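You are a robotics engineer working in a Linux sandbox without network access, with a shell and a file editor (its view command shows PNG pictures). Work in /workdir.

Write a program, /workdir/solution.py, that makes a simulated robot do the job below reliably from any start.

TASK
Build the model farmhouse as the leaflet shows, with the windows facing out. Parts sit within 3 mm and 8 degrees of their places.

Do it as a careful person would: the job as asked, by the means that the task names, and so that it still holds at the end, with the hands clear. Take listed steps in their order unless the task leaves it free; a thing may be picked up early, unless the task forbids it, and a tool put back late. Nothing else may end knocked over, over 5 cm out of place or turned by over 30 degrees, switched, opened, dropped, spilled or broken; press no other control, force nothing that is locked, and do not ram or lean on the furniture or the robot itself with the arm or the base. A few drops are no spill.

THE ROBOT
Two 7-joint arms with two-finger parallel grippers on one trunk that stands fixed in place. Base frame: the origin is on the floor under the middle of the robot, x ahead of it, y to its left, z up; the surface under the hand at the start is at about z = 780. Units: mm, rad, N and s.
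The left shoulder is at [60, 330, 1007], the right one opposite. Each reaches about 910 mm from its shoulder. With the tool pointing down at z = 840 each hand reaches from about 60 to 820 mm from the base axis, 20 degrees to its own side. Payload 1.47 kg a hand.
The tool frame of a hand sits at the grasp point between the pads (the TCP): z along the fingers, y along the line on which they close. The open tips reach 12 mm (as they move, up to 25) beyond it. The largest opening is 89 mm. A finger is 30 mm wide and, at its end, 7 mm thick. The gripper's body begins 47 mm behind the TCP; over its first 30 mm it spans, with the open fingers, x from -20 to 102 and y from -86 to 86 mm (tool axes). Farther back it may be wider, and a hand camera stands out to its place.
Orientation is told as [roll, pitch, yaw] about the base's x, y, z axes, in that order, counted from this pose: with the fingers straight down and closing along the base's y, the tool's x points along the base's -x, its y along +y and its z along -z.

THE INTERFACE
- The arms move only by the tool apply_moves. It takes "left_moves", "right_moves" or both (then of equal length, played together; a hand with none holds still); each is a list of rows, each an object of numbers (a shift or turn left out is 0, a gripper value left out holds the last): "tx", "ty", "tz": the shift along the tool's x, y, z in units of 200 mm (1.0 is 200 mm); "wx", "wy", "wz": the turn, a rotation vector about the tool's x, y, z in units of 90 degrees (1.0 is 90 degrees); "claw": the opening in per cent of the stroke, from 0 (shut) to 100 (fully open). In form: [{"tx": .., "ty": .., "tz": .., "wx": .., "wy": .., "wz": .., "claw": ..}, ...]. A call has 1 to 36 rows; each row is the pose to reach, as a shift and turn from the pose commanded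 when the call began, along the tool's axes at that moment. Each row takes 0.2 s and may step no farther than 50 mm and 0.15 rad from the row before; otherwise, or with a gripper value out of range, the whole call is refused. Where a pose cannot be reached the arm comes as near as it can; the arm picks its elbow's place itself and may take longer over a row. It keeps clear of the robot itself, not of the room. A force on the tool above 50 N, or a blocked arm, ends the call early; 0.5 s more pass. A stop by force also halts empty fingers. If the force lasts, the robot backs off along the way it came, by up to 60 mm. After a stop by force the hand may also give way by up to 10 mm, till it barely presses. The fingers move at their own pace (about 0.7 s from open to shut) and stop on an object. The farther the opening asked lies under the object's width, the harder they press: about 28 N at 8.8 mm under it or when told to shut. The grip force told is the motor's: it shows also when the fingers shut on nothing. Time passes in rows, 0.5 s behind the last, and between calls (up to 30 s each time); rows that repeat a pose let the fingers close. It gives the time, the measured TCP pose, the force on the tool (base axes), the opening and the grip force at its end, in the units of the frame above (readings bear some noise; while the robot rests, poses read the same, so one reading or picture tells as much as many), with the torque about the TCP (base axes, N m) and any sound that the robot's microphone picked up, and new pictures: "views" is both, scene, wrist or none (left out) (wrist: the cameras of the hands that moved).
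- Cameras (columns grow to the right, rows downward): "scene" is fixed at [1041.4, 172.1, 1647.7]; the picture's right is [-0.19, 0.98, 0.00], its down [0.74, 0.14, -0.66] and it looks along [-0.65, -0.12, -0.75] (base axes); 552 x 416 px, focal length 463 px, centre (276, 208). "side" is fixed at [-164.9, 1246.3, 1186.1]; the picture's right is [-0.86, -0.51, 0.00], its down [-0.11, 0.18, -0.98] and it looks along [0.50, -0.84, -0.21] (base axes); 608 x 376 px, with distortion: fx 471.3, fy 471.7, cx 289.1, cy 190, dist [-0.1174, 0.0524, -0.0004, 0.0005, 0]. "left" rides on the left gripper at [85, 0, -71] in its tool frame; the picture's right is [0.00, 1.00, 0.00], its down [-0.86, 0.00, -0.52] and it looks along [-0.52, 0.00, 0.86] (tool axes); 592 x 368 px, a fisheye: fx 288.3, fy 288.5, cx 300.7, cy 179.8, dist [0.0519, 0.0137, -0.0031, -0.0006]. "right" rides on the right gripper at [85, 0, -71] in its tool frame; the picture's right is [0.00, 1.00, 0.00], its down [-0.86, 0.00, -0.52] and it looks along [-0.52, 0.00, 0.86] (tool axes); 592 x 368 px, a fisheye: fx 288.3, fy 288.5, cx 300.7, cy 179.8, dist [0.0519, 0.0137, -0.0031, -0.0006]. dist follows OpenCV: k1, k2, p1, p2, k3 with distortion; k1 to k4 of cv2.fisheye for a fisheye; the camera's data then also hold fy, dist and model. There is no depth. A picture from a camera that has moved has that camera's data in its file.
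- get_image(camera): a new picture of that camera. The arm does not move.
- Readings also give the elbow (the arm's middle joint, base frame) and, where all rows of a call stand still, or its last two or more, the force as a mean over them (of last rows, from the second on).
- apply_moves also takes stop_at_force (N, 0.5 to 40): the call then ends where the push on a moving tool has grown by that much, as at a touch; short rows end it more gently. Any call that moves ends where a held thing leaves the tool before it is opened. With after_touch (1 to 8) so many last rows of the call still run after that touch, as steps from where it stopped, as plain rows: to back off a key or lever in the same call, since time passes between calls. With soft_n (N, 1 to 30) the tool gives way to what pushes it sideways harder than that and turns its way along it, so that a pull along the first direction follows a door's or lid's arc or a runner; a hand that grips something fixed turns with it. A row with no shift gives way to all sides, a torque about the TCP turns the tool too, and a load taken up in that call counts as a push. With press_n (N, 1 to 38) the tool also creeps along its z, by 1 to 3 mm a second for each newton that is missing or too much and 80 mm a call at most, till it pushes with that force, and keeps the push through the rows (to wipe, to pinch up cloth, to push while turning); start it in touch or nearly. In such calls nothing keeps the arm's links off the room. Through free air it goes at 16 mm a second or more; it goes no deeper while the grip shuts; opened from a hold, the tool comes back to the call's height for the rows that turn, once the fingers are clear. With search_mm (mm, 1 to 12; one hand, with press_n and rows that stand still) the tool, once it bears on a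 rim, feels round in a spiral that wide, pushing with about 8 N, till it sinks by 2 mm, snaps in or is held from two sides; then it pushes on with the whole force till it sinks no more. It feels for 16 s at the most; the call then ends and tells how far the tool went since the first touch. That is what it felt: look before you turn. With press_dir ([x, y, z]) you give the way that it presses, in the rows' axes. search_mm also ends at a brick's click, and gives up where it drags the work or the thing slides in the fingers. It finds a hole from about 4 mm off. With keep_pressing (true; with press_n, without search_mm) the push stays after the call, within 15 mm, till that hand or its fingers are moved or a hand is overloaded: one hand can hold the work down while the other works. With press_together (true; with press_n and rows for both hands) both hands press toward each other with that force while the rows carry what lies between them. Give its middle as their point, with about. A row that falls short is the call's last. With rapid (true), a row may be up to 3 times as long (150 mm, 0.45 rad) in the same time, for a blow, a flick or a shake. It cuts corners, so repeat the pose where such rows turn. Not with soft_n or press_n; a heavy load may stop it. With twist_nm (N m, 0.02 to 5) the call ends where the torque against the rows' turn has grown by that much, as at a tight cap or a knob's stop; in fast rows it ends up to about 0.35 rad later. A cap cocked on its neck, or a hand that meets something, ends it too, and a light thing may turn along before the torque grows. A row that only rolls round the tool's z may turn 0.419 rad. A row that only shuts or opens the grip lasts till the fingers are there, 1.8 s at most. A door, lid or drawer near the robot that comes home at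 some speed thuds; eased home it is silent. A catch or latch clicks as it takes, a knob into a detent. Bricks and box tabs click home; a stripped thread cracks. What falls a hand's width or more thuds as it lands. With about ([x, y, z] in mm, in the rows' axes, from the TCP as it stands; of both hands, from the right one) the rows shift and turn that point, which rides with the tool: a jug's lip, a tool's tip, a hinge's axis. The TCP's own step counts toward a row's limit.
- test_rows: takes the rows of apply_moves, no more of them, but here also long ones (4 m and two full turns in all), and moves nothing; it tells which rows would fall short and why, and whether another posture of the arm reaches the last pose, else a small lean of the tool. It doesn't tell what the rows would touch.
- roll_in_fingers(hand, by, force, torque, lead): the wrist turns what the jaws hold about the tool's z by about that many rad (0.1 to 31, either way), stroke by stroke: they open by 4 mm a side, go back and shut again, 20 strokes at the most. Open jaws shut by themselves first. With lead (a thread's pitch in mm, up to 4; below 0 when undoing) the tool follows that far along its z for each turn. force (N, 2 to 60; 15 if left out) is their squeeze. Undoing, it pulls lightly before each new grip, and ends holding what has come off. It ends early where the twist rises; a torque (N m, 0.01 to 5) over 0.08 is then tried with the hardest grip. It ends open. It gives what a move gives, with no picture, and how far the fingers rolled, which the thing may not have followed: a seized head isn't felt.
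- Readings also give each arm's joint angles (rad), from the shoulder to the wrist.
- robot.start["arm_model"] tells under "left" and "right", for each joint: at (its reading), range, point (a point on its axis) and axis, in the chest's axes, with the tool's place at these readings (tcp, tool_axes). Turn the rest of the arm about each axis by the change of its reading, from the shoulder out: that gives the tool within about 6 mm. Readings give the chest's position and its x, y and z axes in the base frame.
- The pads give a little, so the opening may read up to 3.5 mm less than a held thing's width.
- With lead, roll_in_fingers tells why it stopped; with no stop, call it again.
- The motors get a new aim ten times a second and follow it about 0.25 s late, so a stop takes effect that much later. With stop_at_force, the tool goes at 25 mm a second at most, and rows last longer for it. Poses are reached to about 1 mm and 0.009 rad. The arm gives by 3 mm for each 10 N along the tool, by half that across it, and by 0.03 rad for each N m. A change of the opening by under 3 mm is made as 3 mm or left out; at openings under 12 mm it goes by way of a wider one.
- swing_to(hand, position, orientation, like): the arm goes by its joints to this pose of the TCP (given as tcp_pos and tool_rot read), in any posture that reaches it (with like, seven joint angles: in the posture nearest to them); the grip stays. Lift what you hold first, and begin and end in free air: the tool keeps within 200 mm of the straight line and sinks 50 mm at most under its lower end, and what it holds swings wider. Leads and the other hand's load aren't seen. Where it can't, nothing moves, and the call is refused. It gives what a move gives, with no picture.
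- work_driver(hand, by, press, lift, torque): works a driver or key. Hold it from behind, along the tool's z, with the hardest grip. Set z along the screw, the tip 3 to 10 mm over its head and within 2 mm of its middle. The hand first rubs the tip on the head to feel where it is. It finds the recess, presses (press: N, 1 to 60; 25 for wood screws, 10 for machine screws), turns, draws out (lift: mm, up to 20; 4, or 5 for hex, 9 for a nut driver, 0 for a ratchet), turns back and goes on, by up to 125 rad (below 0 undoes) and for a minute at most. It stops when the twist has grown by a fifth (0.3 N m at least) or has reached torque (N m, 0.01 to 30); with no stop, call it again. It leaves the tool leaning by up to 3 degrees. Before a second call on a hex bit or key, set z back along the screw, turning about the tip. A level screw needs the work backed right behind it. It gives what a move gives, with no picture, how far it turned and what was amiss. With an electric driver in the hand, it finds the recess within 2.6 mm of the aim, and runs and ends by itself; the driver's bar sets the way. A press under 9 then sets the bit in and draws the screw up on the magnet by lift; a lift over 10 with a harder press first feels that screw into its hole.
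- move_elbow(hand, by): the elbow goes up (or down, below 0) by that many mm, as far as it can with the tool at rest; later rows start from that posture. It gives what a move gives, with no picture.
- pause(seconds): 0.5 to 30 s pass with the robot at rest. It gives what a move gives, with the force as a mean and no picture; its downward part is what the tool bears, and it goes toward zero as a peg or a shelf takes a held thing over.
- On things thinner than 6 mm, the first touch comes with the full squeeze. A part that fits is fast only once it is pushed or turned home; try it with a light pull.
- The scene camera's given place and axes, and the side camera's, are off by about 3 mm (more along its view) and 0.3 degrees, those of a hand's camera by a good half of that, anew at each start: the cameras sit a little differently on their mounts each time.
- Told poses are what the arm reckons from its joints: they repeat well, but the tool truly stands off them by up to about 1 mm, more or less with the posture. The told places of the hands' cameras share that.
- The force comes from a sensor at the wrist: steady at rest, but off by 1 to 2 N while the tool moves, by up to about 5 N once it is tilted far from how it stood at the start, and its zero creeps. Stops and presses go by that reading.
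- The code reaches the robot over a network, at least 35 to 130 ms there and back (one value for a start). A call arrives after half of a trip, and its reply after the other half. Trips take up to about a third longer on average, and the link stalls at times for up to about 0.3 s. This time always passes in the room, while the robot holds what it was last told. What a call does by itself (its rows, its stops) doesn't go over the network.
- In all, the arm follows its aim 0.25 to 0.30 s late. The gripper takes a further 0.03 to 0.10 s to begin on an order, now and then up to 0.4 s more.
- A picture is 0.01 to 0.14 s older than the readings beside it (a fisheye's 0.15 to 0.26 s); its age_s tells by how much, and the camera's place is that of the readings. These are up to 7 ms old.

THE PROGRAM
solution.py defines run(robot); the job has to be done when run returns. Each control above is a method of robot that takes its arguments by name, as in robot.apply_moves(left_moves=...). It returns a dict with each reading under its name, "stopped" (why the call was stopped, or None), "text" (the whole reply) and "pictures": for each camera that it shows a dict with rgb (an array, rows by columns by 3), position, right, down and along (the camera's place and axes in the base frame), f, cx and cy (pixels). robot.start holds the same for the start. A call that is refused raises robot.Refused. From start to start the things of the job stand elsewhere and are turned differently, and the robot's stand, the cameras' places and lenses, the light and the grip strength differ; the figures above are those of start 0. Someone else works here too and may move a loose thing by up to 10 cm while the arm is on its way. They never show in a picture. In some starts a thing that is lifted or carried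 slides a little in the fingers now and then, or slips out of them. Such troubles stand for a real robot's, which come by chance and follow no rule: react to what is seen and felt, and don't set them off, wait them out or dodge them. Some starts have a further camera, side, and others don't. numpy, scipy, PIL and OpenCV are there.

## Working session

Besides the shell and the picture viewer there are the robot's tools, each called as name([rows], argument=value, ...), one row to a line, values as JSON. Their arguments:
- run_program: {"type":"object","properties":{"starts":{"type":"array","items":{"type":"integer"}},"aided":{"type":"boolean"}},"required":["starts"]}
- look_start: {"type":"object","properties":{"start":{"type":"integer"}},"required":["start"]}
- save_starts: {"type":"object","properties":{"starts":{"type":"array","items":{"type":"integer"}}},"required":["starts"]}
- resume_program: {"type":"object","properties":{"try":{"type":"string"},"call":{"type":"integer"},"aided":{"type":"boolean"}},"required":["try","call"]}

Start 0 reads:
time_s: 0.0
left_tcp_pos: [332.0, 208.6, 1141.4]
left_tool_rot: [0.002, -0.002, 0.002]
left_wrist_force: [0.0, 0.0, 0.0]
left_torque: [0.0, 0.0, 0.0]
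left_finger_gap: 88.7
left_gripper_force: 0.1
left_joint angles: [1.127, -0.658, -0.431, 2.044, -0.264, 1.705, -2.4]
left_elbow: [19.0, 467.1, 1267.9]
right_tcp_pos: [511.9, -58.3, 1105.8]
right_tool_rot: [0.002, 0.0, 0.0]
right_wrist_force: [0.0, 0.0, 0.0]
right_torque: [0.0, 0.0, 0.0]
right_finger_gap: 88.7
right_gripper_force: 0.1
right_joint angles: [0.073, 0.215, 0.55, 1.41, -0.11, 1.546, -2.525]
right_elbow: [163.9, -295.1, 1283.8]
chest position: [-0.0, 0.0, 1007.0]
chest axes: [[1.0, 0.0, 0.0], [0.0, 1.0, 0.0], [0.0, 0.0, 1.0]]
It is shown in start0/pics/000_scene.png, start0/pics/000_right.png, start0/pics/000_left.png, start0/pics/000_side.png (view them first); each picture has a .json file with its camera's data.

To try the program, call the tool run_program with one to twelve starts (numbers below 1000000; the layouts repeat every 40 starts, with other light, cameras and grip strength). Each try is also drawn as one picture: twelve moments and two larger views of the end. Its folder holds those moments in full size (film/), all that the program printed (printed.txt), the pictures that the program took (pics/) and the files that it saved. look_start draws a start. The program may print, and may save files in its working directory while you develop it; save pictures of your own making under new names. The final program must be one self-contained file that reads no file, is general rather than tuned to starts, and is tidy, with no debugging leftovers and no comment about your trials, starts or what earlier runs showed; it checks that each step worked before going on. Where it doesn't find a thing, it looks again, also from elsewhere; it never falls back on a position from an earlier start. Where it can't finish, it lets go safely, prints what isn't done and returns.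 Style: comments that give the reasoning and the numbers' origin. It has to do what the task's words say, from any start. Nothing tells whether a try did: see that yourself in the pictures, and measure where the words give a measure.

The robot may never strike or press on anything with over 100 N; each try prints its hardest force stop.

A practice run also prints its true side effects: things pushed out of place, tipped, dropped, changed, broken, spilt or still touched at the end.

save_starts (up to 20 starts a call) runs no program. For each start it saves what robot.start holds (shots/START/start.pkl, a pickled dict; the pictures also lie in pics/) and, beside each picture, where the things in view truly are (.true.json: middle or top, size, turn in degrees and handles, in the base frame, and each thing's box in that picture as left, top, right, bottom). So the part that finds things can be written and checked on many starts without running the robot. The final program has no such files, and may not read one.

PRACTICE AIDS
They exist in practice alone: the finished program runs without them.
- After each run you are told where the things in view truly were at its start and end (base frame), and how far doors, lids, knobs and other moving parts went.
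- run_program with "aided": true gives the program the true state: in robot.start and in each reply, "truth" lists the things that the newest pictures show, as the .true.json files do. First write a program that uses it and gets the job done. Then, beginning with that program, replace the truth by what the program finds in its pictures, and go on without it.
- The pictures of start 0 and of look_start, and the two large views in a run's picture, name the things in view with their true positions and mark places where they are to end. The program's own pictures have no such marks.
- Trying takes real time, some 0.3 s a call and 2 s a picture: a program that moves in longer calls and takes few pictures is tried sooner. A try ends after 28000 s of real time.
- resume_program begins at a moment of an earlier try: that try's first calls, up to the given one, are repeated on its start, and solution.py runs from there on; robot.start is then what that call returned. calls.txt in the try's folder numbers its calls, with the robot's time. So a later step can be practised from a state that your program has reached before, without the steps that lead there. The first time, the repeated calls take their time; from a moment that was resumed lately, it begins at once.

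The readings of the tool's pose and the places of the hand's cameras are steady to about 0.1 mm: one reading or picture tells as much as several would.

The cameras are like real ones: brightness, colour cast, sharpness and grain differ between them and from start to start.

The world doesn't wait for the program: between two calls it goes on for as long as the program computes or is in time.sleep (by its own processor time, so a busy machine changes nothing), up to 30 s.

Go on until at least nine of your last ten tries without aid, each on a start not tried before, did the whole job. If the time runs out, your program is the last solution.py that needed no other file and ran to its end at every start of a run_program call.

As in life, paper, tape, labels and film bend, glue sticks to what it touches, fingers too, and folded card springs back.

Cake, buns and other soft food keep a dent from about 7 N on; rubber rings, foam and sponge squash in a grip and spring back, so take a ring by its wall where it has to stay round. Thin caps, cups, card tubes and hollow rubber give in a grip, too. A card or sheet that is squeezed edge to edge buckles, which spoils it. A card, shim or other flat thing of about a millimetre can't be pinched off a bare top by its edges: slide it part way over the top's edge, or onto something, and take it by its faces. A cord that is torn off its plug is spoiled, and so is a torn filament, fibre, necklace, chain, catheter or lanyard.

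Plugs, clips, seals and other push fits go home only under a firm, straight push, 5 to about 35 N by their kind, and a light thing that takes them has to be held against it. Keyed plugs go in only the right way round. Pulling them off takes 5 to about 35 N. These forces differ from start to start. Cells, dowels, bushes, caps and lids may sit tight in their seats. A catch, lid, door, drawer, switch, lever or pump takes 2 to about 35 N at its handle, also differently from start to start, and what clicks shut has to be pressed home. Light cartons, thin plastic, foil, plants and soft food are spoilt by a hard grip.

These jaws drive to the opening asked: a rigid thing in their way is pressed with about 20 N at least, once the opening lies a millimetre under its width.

```bash
cd /workdir; ls -laR . | head -50; cat start0/pics/*.json; nproc; free -g; python3 -c "import cv2, scipy, numpy; print(cv2.__version__, scipy.__version__, numpy.__version__)"; pip list 2>/dev/null
```

```text
.:
total 16
drwxr-xr-x  4 agent agent 4096 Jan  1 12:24 .
drwxr-xr-x 22 root  root  4096 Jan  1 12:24 ..
drwxr-xr-x  2 agent agent 4096 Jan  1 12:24 pics
drwxr-xr-x  3 agent agent 4096 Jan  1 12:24 start0

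./pics:
total 8
drwxr-xr-x 2 agent agent 4096 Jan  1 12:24 .
drwxr-xr-x 4 agent agent 4096 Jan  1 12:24 ..

./start0:
total 12
drwxr-xr-x 3 agent agent 4096 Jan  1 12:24 .
drwxr-xr-x 4 agent agent 4096 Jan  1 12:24 ..
drwxr-xr-x 2 agent agent 4096 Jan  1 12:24 pics

./start0/pics:
total 1396
drwxr-xr-x 2 agent agent   4096 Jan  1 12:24 .
drwxr-xr-x 3 agent agent   4096 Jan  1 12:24 ..
-rw-r--r-- 1 agent agent    270 Jan  1  1970 000_left.json
-rw-r--r-- 1 agent agent 306343 Jan  1  1970 000_left.png
-rw-r--r-- 1 agent agent    269 Jan  1  1970 000_right.json
-rw-r--r-- 1 agent agent 323506 Jan  1  1970 000_right.png
-rw-r--r-- 1 agent agent    196 Jan  1  1970 000_scene.json
-rw-r--r-- 1 agent agent 384832 Jan  1  1970 000_scene.png
-rw-r--r-- 1 agent agent    278 Jan  1  1970 000_side.json
-rw-r--r-- 1 agent agent 387131 Jan  1  1970 000_side.png
{"position": [246.1, 208.4, 1212.6], "right": [-0.002, 1.0, -0.0001], "down": [0.8555, 0.0018, 0.5177], "along": [0.5177, 0.0009, -0.8555], "f": 288.3, "cx": 300.7, "cy": 179.8, "fy": 288.5, "dist": [0.0519, 0.0137, -0.0031, -0.0006], "model": "fisheye", "age_s": 0.239}{"position": [426.2, -58.8, 1176.6], "right": [0.0002, 1.0, 0.001], "down": [0.8562, -0.0007, 0.5165], "along": [0.5165, 0.0007, -0.8562], "f": 288.3, "cx": 300.7, "cy": 179.8, "fy": 288.5, "dist": [0.0519, 0.0137, -0.0031, -0.0006], "model": "fisheye", "age_s": 0.175}{"position": [1041.4, 172.1, 1647.7], "right": [-0.1863, 0.9825, 0.0], "down": [0.7388, 0.1401, -0.6592], "along": [-0.6476, -0.1228, -0.752], "f": 462.6, "cx": 276.0, "cy": 208.0, "age_s": 0.122}{"position": [-164.9, 1246.3, 1186.1], "right": [-0.8611, -0.5084, 0.0], "down": [-0.1088, 0.1842, -0.9769], "along": [0.4967, -0.8412, -0.2139], "f": 471.3, "cx": 289.1, "cy": 190.0, "fy": 471.7, "dist": [-0.1174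, 0.0524, -0.0004, 0.0005, 0], "model": "radial", "age_s": 0.105}2
               total        used        free      shared  buff/cache   available
Mem:               3           0           3           0           0           3
Swap:              0           0           0
4.12.0 1.16.1 2.3.5
```

View /workdir/start0/pics/000_scene.png

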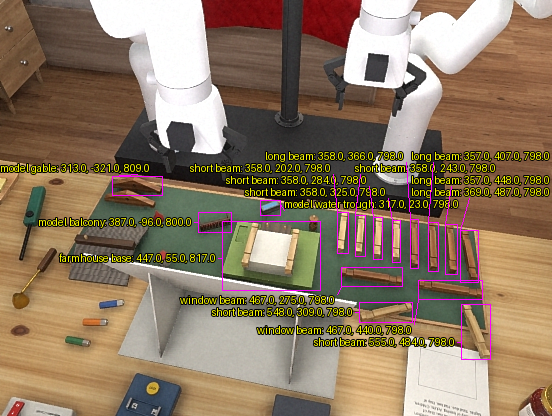

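View /workdir/start0/pics/000_right.png

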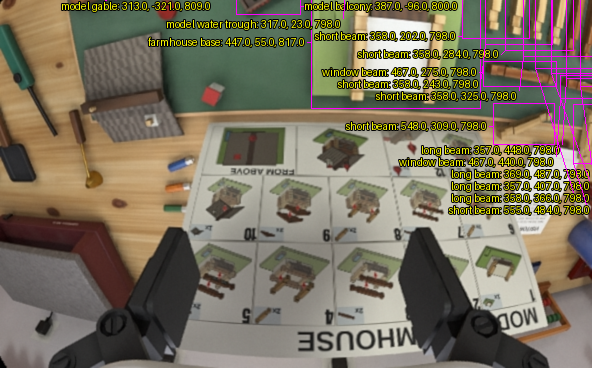

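View /workdir/start0/pics/000_left.png

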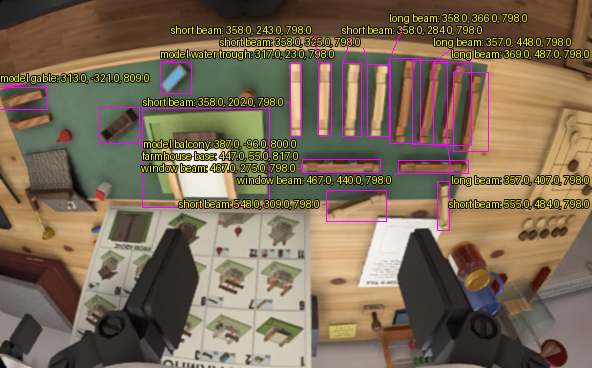

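View /workdir/start0/pics/000_side.png

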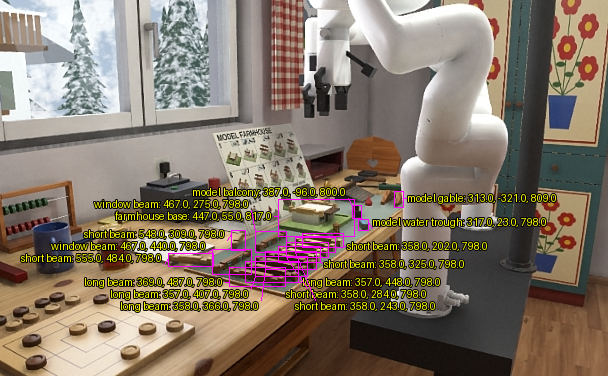

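save_starts(starts=[0,1,2,3,4,5,6,7,8,9,10,11,12,13,14,15,16,17,18,19])

```text
shots/0: start.pkl, pics/000_scene.true.json, pics/000_right.true.json, pics/000_left.true.json, pics/000_side.true.json
shots/1: start.pkl, pics/000_scene.true.json, pics/000_right.true.json, pics/000_left.true.json, pics/000_side.true.json
shots/2: start.pkl, pics/000_scene.true.json, pics/000_right.true.json, pics/000_left.true.json, pics/000_side.true.json
shots/3: start.pkl, pics/000_scene.true.json, pics/000_right.true.json, pics/000_left.true.json, pics/000_side.true.json
shots/4: start.pkl, pics/000_scene.true.json, pics/000_right.true.json, pics/000_left.true.json, pics/000_side.true.json
shots/5: start.pkl, pics/000_scene.true.json, pics/000_right.true.json, pics/000_left.true.json, pics/000_side.true.json
shots/6: start.pkl, pics/000_scene.true.json, pics/000_right.true.json, pics/000_left.true.json, pics/000_side.true.json
shots/7: start.pkl, pics/000_scene.true.json, pics/000_right.true.json, pics/000_left.true.json, pics/000_side.true.json
shots/8: start.pkl, pics/000_scene.true.json, pics/000_right.true.json, pics/000_left.true.json, pics/000_side.true.json
shots/9: start.pkl, pics/000_scene.true.json, pics/000_right.true.json, pics/000_left.true.json, pics/000_side.true.json
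shots/10: start.pkl, pics/000_scene.true.json, pics/000_right.true.json, pics/000_left.true.json, pics/000_side.true.json
shots/11: start.pkl, pics/000_scene.true.json, pics/000_right.true.json, pics/000_left.true.json, pics/000_side.true.json
shots/12: start.pkl, pics/000_scene.true.json, pics/000_right.true.json, pics/000_left.true.json, pics/000_side.true.json
shots/13: start.pkl, pics/000_scene.true.json, pics/000_right.true.json, pics/000_left.true.json, pics/000_side.true.json
shots/14: start.pkl, pics/000_scene.true.json, pics/000_right.true.json, pics/000_left.true.json, pics/000_side.true.json
shots/15: start.pkl, pics/000_scene.true.json, pics/000_right.true.json, pics/000_left.true.json, pics/000_side.true.json
shots/16: start.pkl, pics/000_scene.true.json, pics/000_right.true.json, pics/000_left.true.json, pics/000_side.true.json
shots/17: start.pkl, pics/000_scene.true.json, pics/000_right.true.json, pics/000_left.true.json, pics/000_side.true.json
shots/18: start.pkl, pics/000_scene.true.json, pics/000_right.true.json, pics/000_left.true.json, pics/000_side.true.json
shots/19: start.pkl, pics/000_scene.true.json, pics/000_right.true.json, pics/000_left.true.json, pics/000_side.true.json
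```

look_start(start=1)

```text
time_s: 0.0
left_tcp_pos: [447.6, 118.9, 1059.0]
left_tool_rot: [0.0, 0.0, 0.002]
left_wrist_force: [0.0, 0.0, 0.0]
left_torque: [0.0, 0.0, 0.0]
left_finger_gap: 88.8
left_gripper_force: 0.0
left_joint angles: [0.923, -0.141, -0.393, 1.916, -0.056, 1.356, -2.595]
left_elbow: [80.0, 337.0, 1304.1]
right_tcp_pos: [373.0, -273.5, 1086.6]
right_tool_rot: [-0.002, 0.002, 0.002]
right_wrist_force: [0.0, 0.0, 0.0]
right_torque: [0.0, 0.0, 0.0]
right_finger_gap: 88.8
right_gripper_force: 0.1
right_joint angles: [1.269, -0.806, -0.689, 2.162, -0.48, 1.649, -2.431]
right_elbow: [38.0, -515.0, 1239.0]
chest position: [-0.1, -0.2, 1006.9]
chest axes: [[1.0, 0.0004, 0.0], [-0.0004, 1.0, 0.0], [0.0, 0.0, 1.0]]
pictures: runs/002_start1/pics/000_scene.png, runs/002_start1/pics/000_right.png, runs/002_start1/pics/000_left.png, runs/002_start1/pics/000_side.png
```

```bash
cd /workdir; ls shots/0 shots/0/pics; cat shots/0/pics/000_scene.true.json; echo; python3 -c "
import pickle
s=pickle.load(open('shots/0/start.pkl','rb'))
for k,v in s.items():
    if k=='pictures':
        for c,p in v.items(): print(c,{a:(b.shape if a=='rgb' else b) for a,b in p.items()})
    else: print(k,repr(v))
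"
```

```text
shots/0:
pics
start.pkl

shots/0/pics:
000_left.json
000_left.png
000_left.true.json
000_right.json
000_right.png
000_right.true.json
000_scene.json
000_scene.png
000_scene.true.json
000_side.json
000_side.png
000_side.true.json
{"time_s": 0.0, "things": [{"name": "farmhouse base", "centre": [447.0, 55.0, 817.0], "size": [196.0, 148.0, 57.0], "yaw": -90.0, "tilt": 0, "foot_top_z": [789.0, 846.0], "box": [222, 221, 320, 290]}, {"name": "model balcony", "centre": [387.0, -96.0, 800.0], "size": [72.0, 22.0, 22.0], "yaw": 119.0, "tilt": 0, "foot_top_z": [789.0, 811.0], "box": [198, 212, 231, 232]}, {"name": "model water trough", "centre": [317.0, 23.0, 798.0], "size": [18.0, 46.0, 18.0], "yaw": 38.0, "tilt": 0, "foot_top_z": [789.0, 807.0], "box": [260, 200, 280, 215]}, {"name": "long beam", "centre": [369.0, 487.0, 798.0], "size": [128.0, 14.0, 18.0], "yaw": 4.0, "tilt": 0, "foot_top_z": [789.0, 807.0], "box": [460, 230, 478, 282]}, {"name": "long beam", "centre": [357.0, 448.0, 798.0], "size": [128.0, 14.0, 18.0], "yaw": 0.0, "tilt": 0, "foot_top_z": [789.0, 807.0], "box": [445, 224, 457, 274]}, {"name": "short beam", "centre": [358.0, 325.0, 798.0], "size": [108.0, 14.0, 18.0], "yaw": 0.0, "tilt": 0, "foot_top_z": [789.0, 807.0], "box": [392, 220, 400, 262]}, {"name": "short beam", "centre": [358.0, 284.0, 798.0], "size": [108.0, 14.0, 18.0], "yaw": 0.0, "tilt": 0, "foot_top_z": [789.0, 807.0], "box": [373, 217, 382, 259]}, {"name": "window beam", "centre": [467.0, 440.0, 798.0], "size": [128.0, 15.0, 18.0], "yaw": -90.0, "tilt": 0, "foot_top_z": [789.0, 807.0], "box": [418, 280, 482, 299]}, {"name": "window beam", "centre": [467.0, 275.0, 798.0], "size": [128.0, 15.0, 18.0], "yaw": -90.0, "tilt": 0, "foot_top_z": [789.0, 807.0], "box": [341, 267, 402, 286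]}, {"name": "short beam", "centre": [358.0, 243.0, 798.0], "size": [108.0, 14.0, 18.0], "yaw": 0.0, "tilt": 0, "foot_top_z": [789.0, 807.0], "box": [355, 215, 365, 256]}, {"name": "short beam", "centre": [358.0, 202.0, 798.0], "size": [108.0, 14.0, 18.0], "yaw": 0.0, "tilt": 0, "foot_top_z": [789.0, 807.0], "box": [337, 212, 348, 253]}, {"name": "long beam", "centre": [357.0, 407.0, 798.0], "size": [128.0, 14.0, 18.0], "yaw": 0.0, "tilt": 0, "foot_top_z": [789.0, 807.0], "box": [428, 222, 438, 271]}, {"name": "long beam", "centre": [358.0, 366.0, 798.0], "size": [128.0, 14.0, 18.0], "yaw": 0.0, "tilt": 0, "foot_top_z": [789.0, 807.0], "box": [410, 219, 418, 268]}, {"name": "short beam", "centre": [555.0, 484.0, 798.0], "size": [108.0, 14.0, 18.0], "yaw": -164.0, "tilt": 0, "foot_top_z": [789.0, 807.0], "box": [461, 304, 490, 359]}, {"name": "short beam", "centre": [548.0, 309.0, 798.0], "size": [108.0, 14.0, 18.0], "yaw": -66.0, "tilt": 0, "foot_top_z": [789.0, 807.0], "box": [359, 302, 412, 322]}, {"name": "model gable", "centre": [313.0, -321.0, 809.0], "size": [128.0, 14.0, 40.0], "yaw": -90.0, "tilt": 0, "foot_top_z": [789.0, 829.0], "box": [112, 176, 162, 195]}]}
stopped None
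text 'time_s: 0.0\nleft_tcp_pos: [332.0, 208.6, 1141.4]\nleft_tool_rot: [0.002, -0.002, 0.002]\nleft_wrist_force: [0.0, 0.0, 0.0]\nleft_torque: [0.0, 0.0, 0.0]\nleft_finger_gap: 88.7\nleft_gripper_force: 0.1\nleft_joint angles: [1.127, -0.658, -0.431, 2.044, -0.264, 1.705, -2.4]\nleft_elbow: [19.0, 467.1, 1267.9]\nright_tcp_pos: [511.9, -58.3, 1105.8]\nright_tool_rot: [0.002, 0.0, 0.0]\nright_wrist_force: [0.0, 0.0, 0.0]\nright_torque: [0.0, 0.0, 0.0]\nright_finger_gap: 88.7\nright_gripper_force: 0.1\nright_joint angles: [0.073, 0.215, 0.55, 1.41, -0.11, 1.546, -2.525]\nright_elbow: [163.9, -295.1, 1283.8]\nchest position: [-0.0, 0.0, 1007.0]\nchest axes: [[1.0, 0.0, 0.0], [0.0, 1.0, 0.0], [0.0, 0.0, 1.0]]'
time_s 0.0
left_tcp_pos [332.0, 208.6, 1141.4]
left_tool_rot [0.002, -0.002, 0.002]
left_wrist_force [0.0, 0.0, 0.0]
left_torque [0.0, 0.0, 0.0]
left_finger_gap 88.7
left_gripper_force 0.1
left_joint angles [1.127, -0.658, -0.431, 2.044, -0.264, 1.705, -2.4]
left_elbow [19.0, 467.1, 1267.9]
right_tcp_pos [511.9, -58.3, 1105.8]
right_tool_rot [0.002, 0.0, 0.0]
right_wrist_force [0.0, 0.0, 0.0]
right_torque [0.0, 0.0, 0.0]
right_finger_gap 88.7
right_gripper_force 0.1
right_joint angles [0.073, 0.215, 0.55, 1.41, -0.11, 1.546, -2.525]
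right_elbow [163.9, -295.1, 1283.8]
chest position [-0.0, 0.0, 1007.0]
chest axes [[1.0, 0.0, 0.0], [0.0, 1.0, 0.0], [0.0, 0.0, 1.0]]
scene {'position': array([1041.4,  172.1, 1647.7]), 'right': array([-0.1863,  0.9825,  0.    ]), 'down': array([ 0.7388,  0.1401, -0.6592]), 'along': array([-0.6476, -0.1228, -0.752 ]), 'f': 462.6, 'cx': 276.0, 'cy': 208.0, 'age_s': 0.122, 'rgb': (416, 552, 3)}
right {'position': array([ 426.2,  -58.8, 1176.6]), 'right': array([2.e-04, 1.e+00, 1.e-03]), 'down': array([ 8.562e-01, -7.000e-04,  5.165e-01]), 'along': array([ 5.165e-01,  7.000e-04, -8.562e-01]), 'f': 288.3, 'cx': 300.7, 'cy': 179.8, 'fy': 288.5, 'dist': array([ 0.0519,  0.0137, -0.0031, -0.0006]), 'model': 'fisheye', 'age_s': 0.175, 'rgb': (368, 592, 3)}
left {'position': array([ 246.1,  208.4, 1212.6]), 'right': array([-2.e-03,  1.e+00, -1.e-04]), 'down': array([0.8555, 0.0018, 0.5177]), 'along': array([ 0.5177,  0.0009, -0.8555]), 'f': 288.3, 'cx': 300.7, 'cy': 179.8, 'fy': 288.5, 'dist': array([ 0.0519,  0.0137, -0.0031, -0.0006]), 'model': 'fisheye', 'age_s': 0.239, 'rgb': (368, 592, 3)}
side {'position': array([-164.9, 1246.3, 1186.1]), 'right': array([-0.8611, -0.5084,  0.    ]), 'down': array([-0.1088,  0.1842, -0.9769]), 'along': array([ 0.4967, -0.8412, -0.2139]), 'f': 471.3, 'cx': 289.1, 'cy': 190.0, 'fy': 471.7, 'dist': array([-0.1174,  0.0524, -0.0004,  0.0005,  0.    ]), 'model': 'radial', 'age_s': 0.105, 'rgb': (376, 608, 3)}
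arm_model {'left': {'at': [1.12661, -0.65799, -0.43197, 2.04291, -0.26285, 1.70588, -2.39896], 'range': [[-3.05433, 3.05433], [-2.02458, 2.05949], [-3.05433, 3.05433], [-0.05236, 3.15905], [-3.05433, 3.05433], [-1.65806, 3.10669], [-3.05433, 3.05433]], 'point': [[60.0, 330.0, 0.0], [60.0, 330.0, 0.0], [-17.0, 491.8, 231.8], [19.1, 467.2, 261.0], [275.6, 259.7, 381.3], [275.6, 259.7, 381.3], [331.8, 208.5, 284.3]], 'axis': [[0.0, 0.0, -1.0], [0.903, 0.4297, 0.0], [0.2628, -0.5522, -0.7912], [0.6777, 0.6893, -0.256], [-0.7311, 0.6688, -0.1347], [0.6748, 0.738, 0.0016], [-0.0011, -0.0011, 1.0]], 'slides': [False, False, False, False, False, False, False], 'tcp': [331.9, 208.7, 134.5], 'tool_axes': [[-1.0, -0.0019, -0.0011], [-0.0019, 1.0, 0.0011], [0.0011, 0.0011, -1.0]]}, 'right': {'at': [0.074, 0.2152, 0.55013, 1.41005, -0.10961, 1.54636, -2.52514], 'range': [[-3.05433, 3.05433], [-2.02458, 2.05949], [-3.05433, 3.05433], [-0.05236, 3.15905], [-3.05433, 3.05433], [-1.65806, 3.10669], [-3.05433, 3.05433]], 'point': [[60.0, -330.0, 0.0], [60.0, -330.0, 0.0], [122.4, -325.4, 286.2], [164.0, -294.8, 276.7], [449.8, -102.8, 345.7], [449.8, -102.8, 345.7], [511.8, -58.7, 248.7]], 'axis': [[0.0, 0.0, 1.0], [-0.074, 0.9973, 0.0], [0.213, 0.0158, 0.9769], [-0.5724, 0.8124, 0.1117], [0.8157, 0.578, -0.0234], [-0.5781, 0.816, 0.0023], [-0.0004, 0.0025, -1.0]], 'slides': [False, False, False, False, False, False, False], 'tcp': [511.8, -58.3, 98.9], 'tool_axes': [[-1.0, 0.0002, 0.0004], [0.0002, 1.0, 0.0025], [-0.0004, 0.0025, -1.0]]}}
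```

View /workdir/runs/002_start1/pics/000_scene.png

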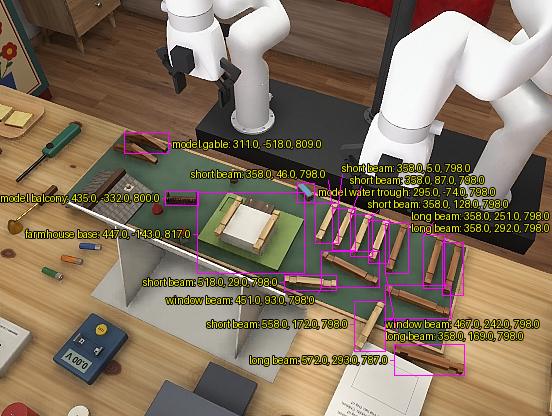

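```bash
cd /workdir; cat > lst.py <<'E'
import json,glob,sys
for s in map(int,sys.argv[1:]):
    seen={}
    for f in sorted(glob.glob(f'shots/{s}/pics/*.true.json')):
        d=json.load(open(f))
        for t in d['things']:
            seen[(t['name'],tuple(t['centre']))]=t
        if set(d)-{'time_s','things'}: print(d.keys())
    print('start',s,len(seen))
    for k in sorted(seen):
        t=seen[k]; print('  ',{a:b for a,b in t.items() if a!='box'})
E
python3 lst.py 0 1 2 3 4 | cut -c1-220
python3 -c "
from PIL import Image
for c in ['scene','right','left','side']:
    im=Image.open(f'shots/0/pics/000_{c}.png'); im.resize((im.width*3,im.height*3),Image.LANCZOS).save(f'pics/s0_{c}.png')
"
```

```text
start 0 16
   {'name': 'farmhouse base', 'centre': [447.0, 55.0, 817.0], 'size': [196.0, 148.0, 57.0], 'yaw': -90.0, 'tilt': 0, 'foot_top_z': [789.0, 846.0]}
   {'name': 'long beam', 'centre': [357.0, 407.0, 798.0], 'size': [128.0, 14.0, 18.0], 'yaw': 0.0, 'tilt': 0, 'foot_top_z': [789.0, 807.0]}
   {'name': 'long beam', 'centre': [357.0, 448.0, 798.0], 'size': [128.0, 14.0, 18.0], 'yaw': 0.0, 'tilt': 0, 'foot_top_z': [789.0, 807.0]}
   {'name': 'long beam', 'centre': [358.0, 366.0, 798.0], 'size': [128.0, 14.0, 18.0], 'yaw': 0.0, 'tilt': 0, 'foot_top_z': [789.0, 807.0]}
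   {'name': 'long beam', 'centre': [369.0, 487.0, 798.0], 'size': [128.0, 14.0, 18.0], 'yaw': 4.0, 'tilt': 0, 'foot_top_z': [789.0, 807.0]}
   {'name': 'model balcony', 'centre': [387.0, -96.0, 800.0], 'size': [72.0, 22.0, 22.0], 'yaw': 119.0, 'tilt': 0, 'foot_top_z': [789.0, 811.0]}
   {'name': 'model gable', 'centre': [313.0, -321.0, 809.0], 'size': [128.0, 14.0, 40.0], 'yaw': -90.0, 'tilt': 0, 'foot_top_z': [789.0, 829.0]}
   {'name': 'model water trough', 'centre': [317.0, 23.0, 798.0], 'size': [18.0, 46.0, 18.0], 'yaw': 38.0, 'tilt': 0, 'foot_top_z': [789.0, 807.0]}
   {'name': 'short beam', 'centre': [358.0, 202.0, 798.0], 'size': [108.0, 14.0, 18.0], 'yaw': 0.0, 'tilt': 0, 'foot_top_z': [789.0, 807.0]}
   {'name': 'short beam', 'centre': [358.0, 243.0, 798.0], 'size': [108.0, 14.0, 18.0], 'yaw': 0.0, 'tilt': 0, 'foot_top_z': [789.0, 807.0]}
   {'name': 'short beam', 'centre': [358.0, 284.0, 798.0], 'size': [108.0, 14.0, 18.0], 'yaw': 0.0, 'tilt': 0, 'foot_top_z': [789.0, 807.0]}
   {'name': 'short beam', 'centre': [358.0, 325.0, 798.0], 'size': [108.0, 14.0, 18.0], 'yaw': 0.0, 'tilt': 0, 'foot_top_z': [789.0, 807.0]}
   {'name': 'short beam', 'centre': [548.0, 309.0, 798.0], 'size': [108.0, 14.0, 18.0], 'yaw': -66.0, 'tilt': 0, 'foot_top_z': [789.0, 807.0]}
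   {'name': 'short beam', 'centre': [555.0, 484.0, 798.0], 'size': [108.0, 14.0, 18.0], 'yaw': -164.0, 'tilt': 0, 'foot_top_z': [789.0, 807.0]}
   {'name': 'window beam', 'centre': [467.0, 275.0, 798.0], 'size': [128.0, 15.0, 18.0], 'yaw': -90.0, 'tilt': 0, 'foot_top_z': [789.0, 807.0]}
   {'name': 'window beam', 'centre': [467.0, 440.0, 798.0], 'size': [128.0, 15.0, 18.0], 'yaw': -90.0, 'tilt': 0, 'foot_top_z': [789.0, 807.0]}
start 1 16
   {'name': 'farmhouse base', 'centre': [447.0, -143.0, 817.0], 'size': [196.0, 148.0, 57.0], 'yaw': -90.0, 'tilt': 0, 'foot_top_z': [789.0, 846.0]}
   {'name': 'long beam', 'centre': [358.0, 169.0, 798.0], 'size': [128.0, 14.0, 18.0], 'yaw': 0.0, 'tilt': 0, 'foot_top_z': [789.0, 807.0]}
   {'name': 'long beam', 'centre': [358.0, 251.0, 798.0], 'size': [128.0, 14.0, 18.0], 'yaw': 0.0, 'tilt': 0, 'foot_top_z': [789.0, 807.0]}
   {'name': 'long beam', 'centre': [358.0, 292.0, 798.0], 'size': [128.0, 14.0, 18.0], 'yaw': 0.0, 'tilt': 0, 'foot_top_z': [789.0, 807.0]}
   {'name': 'long beam', 'centre': [572.0, 293.0, 787.0], 'size': [128.0, 14.0, 18.0], 'yaw': -84.0, 'tilt': 90, 'foot_top_z': [780.0, 794.0]}
   {'name': 'model balcony', 'centre': [435.0, -332.0, 800.0], 'size': [72.0, 22.0, 22.0], 'yaw': 111.0, 'tilt': 0, 'foot_top_z': [789.0, 811.0]}
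   {'name': 'model gable', 'centre': [311.0, -518.0, 809.0], 'size': [128.0, 14.0, 40.0], 'yaw': -90.0, 'tilt': 0, 'foot_top_z': [789.0, 829.0]}
   {'name': 'model water trough', 'centre': [295.0, -74.0, 798.0], 'size': [18.0, 46.0, 18.0], 'yaw': 148.0, 'tilt': 0, 'foot_top_z': [789.0, 807.0]}
   {'name': 'short beam', 'centre': [358.0, 5.0, 798.0], 'size': [108.0, 14.0, 18.0], 'yaw': 0.0, 'tilt': 0, 'foot_top_z': [789.0, 807.0]}
   {'name': 'short beam', 'centre': [358.0, 46.0, 798.0], 'size': [108.0, 14.0, 18.0], 'yaw': 0.0, 'tilt': 0, 'foot_top_z': [789.0, 807.0]}
   {'name': 'short beam', 'centre': [358.0, 87.0, 798.0], 'size': [108.0, 14.0, 18.0], 'yaw': 0.0, 'tilt': 0, 'foot_top_z': [789.0, 807.0]}
   {'name': 'short beam', 'centre': [358.0, 128.0, 798.0], 'size': [108.0, 14.0, 18.0], 'yaw': 0.0, 'tilt': 0, 'foot_top_z': [789.0, 807.0]}
   {'name': 'short beam', 'centre': [518.0, 29.0, 798.0], 'size': [108.0, 14.0, 18.0], 'yaw': -72.0, 'tilt': 0, 'foot_top_z': [789.0, 807.0]}
   {'name': 'short beam', 'centre': [558.0, 172.0, 798.0], 'size': [108.0, 14.0, 18.0], 'yaw': 173.0, 'tilt': 0, 'foot_top_z': [789.0, 807.0]}
   {'name': 'window beam', 'centre': [451.0, 93.0, 798.0], 'size': [128.0, 15.0, 18.0], 'yaw': -98.0, 'tilt': 0, 'foot_top_z': [789.0, 807.0]}
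   {'name': 'window beam', 'centre': [467.0, 242.0, 798.0], 'size': [128.0, 15.0, 18.0], 'yaw': -90.0, 'tilt': 0, 'foot_top_z': [789.0, 807.0]}
start 2 16
   {'name': 'farmhouse base', 'centre': [451.0, -100.0, 817.0], 'size': [196.0, 148.0, 57.0], 'yaw': -90.0, 'tilt': 0, 'foot_top_z': [789.0, 846.0]}
   {'name': 'long beam', 'centre': [362.0, 212.0, 798.0], 'size': [128.0, 14.0, 18.0], 'yaw': 0.0, 'tilt': 0, 'foot_top_z': [789.0, 807.0]}
   {'name': 'long beam', 'centre': [362.0, 253.0, 798.0], 'size': [128.0, 14.0, 18.0], 'yaw': 0.0, 'tilt': 0, 'foot_top_z': [789.0, 807.0]}
   {'name': 'long beam', 'centre': [362.0, 294.0, 798.0], 'size': [128.0, 14.0, 18.0], 'yaw': 0.0, 'tilt': 0, 'foot_top_z': [789.0, 807.0]}
   {'name': 'long beam', 'centre': [362.0, 335.0, 798.0], 'size': [128.0, 14.0, 18.0], 'yaw': 0.0, 'tilt': 0, 'foot_top_z': [789.0, 807.0]}
   {'name': 'model balcony', 'centre': [287.0, -271.0, 800.0], 'size': [72.0, 22.0, 22.0], 'yaw': 87.0, 'tilt': 0, 'foot_top_z': [789.0, 811.0]}
   {'name': 'model gable', 'centre': [315.0, -475.0, 809.0], 'size': [128.0, 14.0, 40.0], 'yaw': -90.0, 'tilt': 0, 'foot_top_z': [789.0, 829.0]}
   {'name': 'model water trough', 'centre': [309.0, -189.0, 798.0], 'size': [18.0, 46.0, 18.0], 'yaw': -150.0, 'tilt': 0, 'foot_top_z': [789.0, 807.0]}
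   {'name': 'short beam', 'centre': [362.0, 48.0, 798.0], 'size': [108.0, 14.0, 18.0], 'yaw': 0.0, 'tilt': 0, 'foot_top_z': [789.0, 807.0]}
   {'name': 'short beam', 'centre': [362.0, 89.0, 798.0], 'size': [108.0, 14.0, 18.0], 'yaw': 0.0, 'tilt': 0, 'foot_top_z': [789.0, 807.0]}
   {'name': 'short beam', 'centre': [362.0, 130.0, 798.0], 'size': [108.0, 14.0, 18.0], 'yaw': 0.0, 'tilt': 0, 'foot_top_z': [789.0, 807.0]}
   {'name': 'short beam', 'centre': [362.0, 171.0, 798.0], 'size': [108.0, 14.0, 18.0], 'yaw': 0.0, 'tilt': 0, 'foot_top_z': [789.0, 807.0]}
   {'name': 'short beam', 'centre': [520.0, 120.0, 798.0], 'size': [108.0, 14.0, 18.0], 'yaw': -90.0, 'tilt': 0, 'foot_top_z': [789.0, 807.0]}
   {'name': 'short beam', 'centre': [552.0, 268.0, 798.0], 'size': [108.0, 14.0, 18.0], 'yaw': -70.0, 'tilt': 0, 'foot_top_z': [789.0, 807.0]}
   {'name': 'window beam', 'centre': [471.0, 103.0, 798.0], 'size': [128.0, 15.0, 18.0], 'yaw': 91.0, 'tilt': 0, 'foot_top_z': [789.0, 807.0]}
   {'name': 'window beam', 'centre': [471.0, 285.0, 798.0], 'size': [128.0, 15.0, 18.0], 'yaw': -90.0, 'tilt': 0, 'foot_top_z': [789.0, 807.0]}
start 3 16
   {'name': 'farmhouse base', 'centre': [701.0, -100.0, 817.0], 'size': [196.0, 148.0, 57.0], 'yaw': -90.0, 'tilt': 0, 'foot_top_z': [789.0, 846.0]}
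   {'name': 'long beam', 'centre': [612.0, 212.0, 798.0], 'size': [128.0, 14.0, 18.0], 'yaw': 0.0, 'tilt': 0, 'foot_top_z': [789.0, 807.0]}
   {'name': 'long beam', 'centre': [612.0, 253.0, 798.0], 'size': [128.0, 14.0, 18.0], 'yaw': 0.0, 'tilt': 0, 'foot_top_z': [789.0, 807.0]}
   {'name': 'long beam', 'centre': [612.0, 294.0, 798.0], 'size': [128.0, 14.0, 18.0], 'yaw': 0.0, 'tilt': 0, 'foot_top_z': [789.0, 807.0]}
   {'name': 'long beam', 'centre': [612.0, 335.0, 798.0], 'size': [128.0, 14.0, 18.0], 'yaw': 0.0, 'tilt': 0, 'foot_top_z': [789.0, 807.0]}
   {'name': 'model balcony', 'centre': [568.0, -219.0, 800.0], 'size': [72.0, 22.0, 22.0], 'yaw': -156.0, 'tilt': 0, 'foot_top_z': [789.0, 811.0]}
   {'name': 'model gable', 'centre': [565.0, -475.0, 809.0], 'size': [128.0, 14.0, 40.0], 'yaw': -90.0, 'tilt': 0, 'foot_top_z': [789.0, 829.0]}
   {'name': 'model water trough', 'centre': [788.0, -331.0, 798.0], 'size': [18.0, 46.0, 18.0], 'yaw': -178.0, 'tilt': 0, 'foot_top_z': [789.0, 807.0]}
   {'name': 'short beam', 'centre': [540.0, -5.0, 798.0], 'size': [108.0, 14.0, 18.0], 'yaw': -89.0, 'tilt': 0, 'foot_top_z': [789.0, 807.0]}
   {'name': 'short beam', 'centre': [588.0, -54.0, 798.0], 'size': [108.0, 14.0, 18.0], 'yaw': -109.0, 'tilt': 0, 'foot_top_z': [789.0, 807.0]}
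   {'name': 'short beam', 'centre': [612.0, 171.0, 798.0], 'size': [108.0, 14.0, 18.0], 'yaw': 0.0, 'tilt': 0, 'foot_top_z': [789.0, 807.0]}
   {'name': 'short beam', 'centre': [616.0, 58.0, 798.0], 'size': [108.0, 14.0, 18.0], 'yaw': 47.0, 'tilt': 0, 'foot_top_z': [789.0, 807.0]}
   {'name': 'short beam', 'centre': [770.0, 120.0, 798.0], 'size': [108.0, 14.0, 18.0], 'yaw': -90.0, 'tilt': 0, 'foot_top_z': [789.0, 807.0]}
   {'name': 'short beam', 'centre': [783.0, 336.0, 798.0], 'size': [108.0, 14.0, 18.0], 'yaw': -80.0, 'tilt': 0, 'foot_top_z': [789.0, 807.0]}
   {'name': 'window beam', 'centre': [721.0, 120.0, 798.0], 'size': [128.0, 15.0, 18.0], 'yaw': -90.0, 'tilt': 0, 'foot_top_z': [789.0, 807.0]}
   {'name': 'window beam', 'centre': [721.0, 285.0, 798.0], 'size': [128.0, 15.0, 18.0], 'yaw': -90.0, 'tilt': 0, 'foot_top_z': [789.0, 807.0]}
start 4 16
   {'name': 'farmhouse base', 'centre': [443.0, 9.0, 817.0], 'size': [196.0, 148.0, 57.0], 'yaw': -90.0, 'tilt': 0, 'foot_top_z': [789.0, 846.0]}
   {'name': 'long beam', 'centre': [352.0, 321.0, 798.0], 'size': [128.0, 14.0, 18.0], 'yaw': 0.0, 'tilt': 0, 'foot_top_z': [789.0, 807.0]}
   {'name': 'long beam', 'centre': [352.0, 362.0, 798.0], 'size': [128.0, 14.0, 18.0], 'yaw': 0.0, 'tilt': 0, 'foot_top_z': [789.0, 807.0]}
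   {'name': 'long beam', 'centre': [352.0, 403.0, 798.0], 'size': [128.0, 14.0, 18.0], 'yaw': 0.0, 'tilt': 0, 'foot_top_z': [789.0, 807.0]}
   {'name': 'long beam', 'centre': [360.0, 485.0, 787.0], 'size': [128.0, 14.0, 18.0], 'yaw': -5.0, 'tilt': 90, 'foot_top_z': [780.0, 794.0]}
   {'name': 'model balcony', 'centre': [291.0, -5.0, 800.0], 'size': [72.0, 22.0, 22.0], 'yaw': -91.0, 'tilt': 0, 'foot_top_z': [789.0, 811.0]}
   {'name': 'model gable', 'centre': [441.0, -236.0, 809.0], 'size': [128.0, 14.0, 40.0], 'yaw': -180.0, 'tilt': 0, 'foot_top_z': [789.0, 829.0]}
   {'name': 'model water trough', 'centre': [326.0, 30.0, 798.0], 'size': [18.0, 46.0, 18.0], 'yaw': -27.0, 'tilt': 0, 'foot_top_z': [789.0, 807.0]}
   {'name': 'short beam', 'centre': [324.0, 141.0, 798.0], 'size': [108.0, 14.0, 18.0], 'yaw': 4.0, 'tilt': 0, 'foot_top_z': [789.0, 807.0]}
   {'name': 'short beam', 'centre': [353.0, 198.0, 798.0], 'size': [108.0, 14.0, 18.0], 'yaw': 0.0, 'tilt': 0, 'foot_top_z': [789.0, 807.0]}
   {'name': 'short beam', 'centre': [353.0, 239.0, 798.0], 'size': [108.0, 14.0, 18.0], 'yaw': 0.0, 'tilt': 0, 'foot_top_z': [789.0, 807.0]}
   {'name': 'short beam', 'centre': [353.0, 280.0, 798.0], 'size': [108.0, 14.0, 18.0], 'yaw': 0.0, 'tilt': 0, 'foot_top_z': [789.0, 807.0]}
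   {'name': 'short beam', 'centre': [549.0, 426.0, 798.0], 'size': [108.0, 14.0, 18.0], 'yaw': -161.0, 'tilt': 0, 'foot_top_z': [789.0, 807.0]}
   {'name': 'short beam', 'centre': [557.0, 235.0, 796.0], 'size': [108.0, 14.0, 18.0], 'yaw': -167.0, 'tilt': 8, 'foot_top_z': [780.0, 813.0]}
   {'name': 'window beam', 'centre': [461.0, 394.0, 798.0], 'size': [128.0, 15.0, 18.0], 'yaw': -90.0, 'tilt': 0, 'foot_top_z': [789.0, 807.0]}
   {'name': 'window beam', 'centre': [462.0, 229.0, 798.0], 'size': [128.0, 15.0, 18.0], 'yaw': -90.0, 'tilt': 0, 'foot_top_z': [789.0, 807.0]}
```

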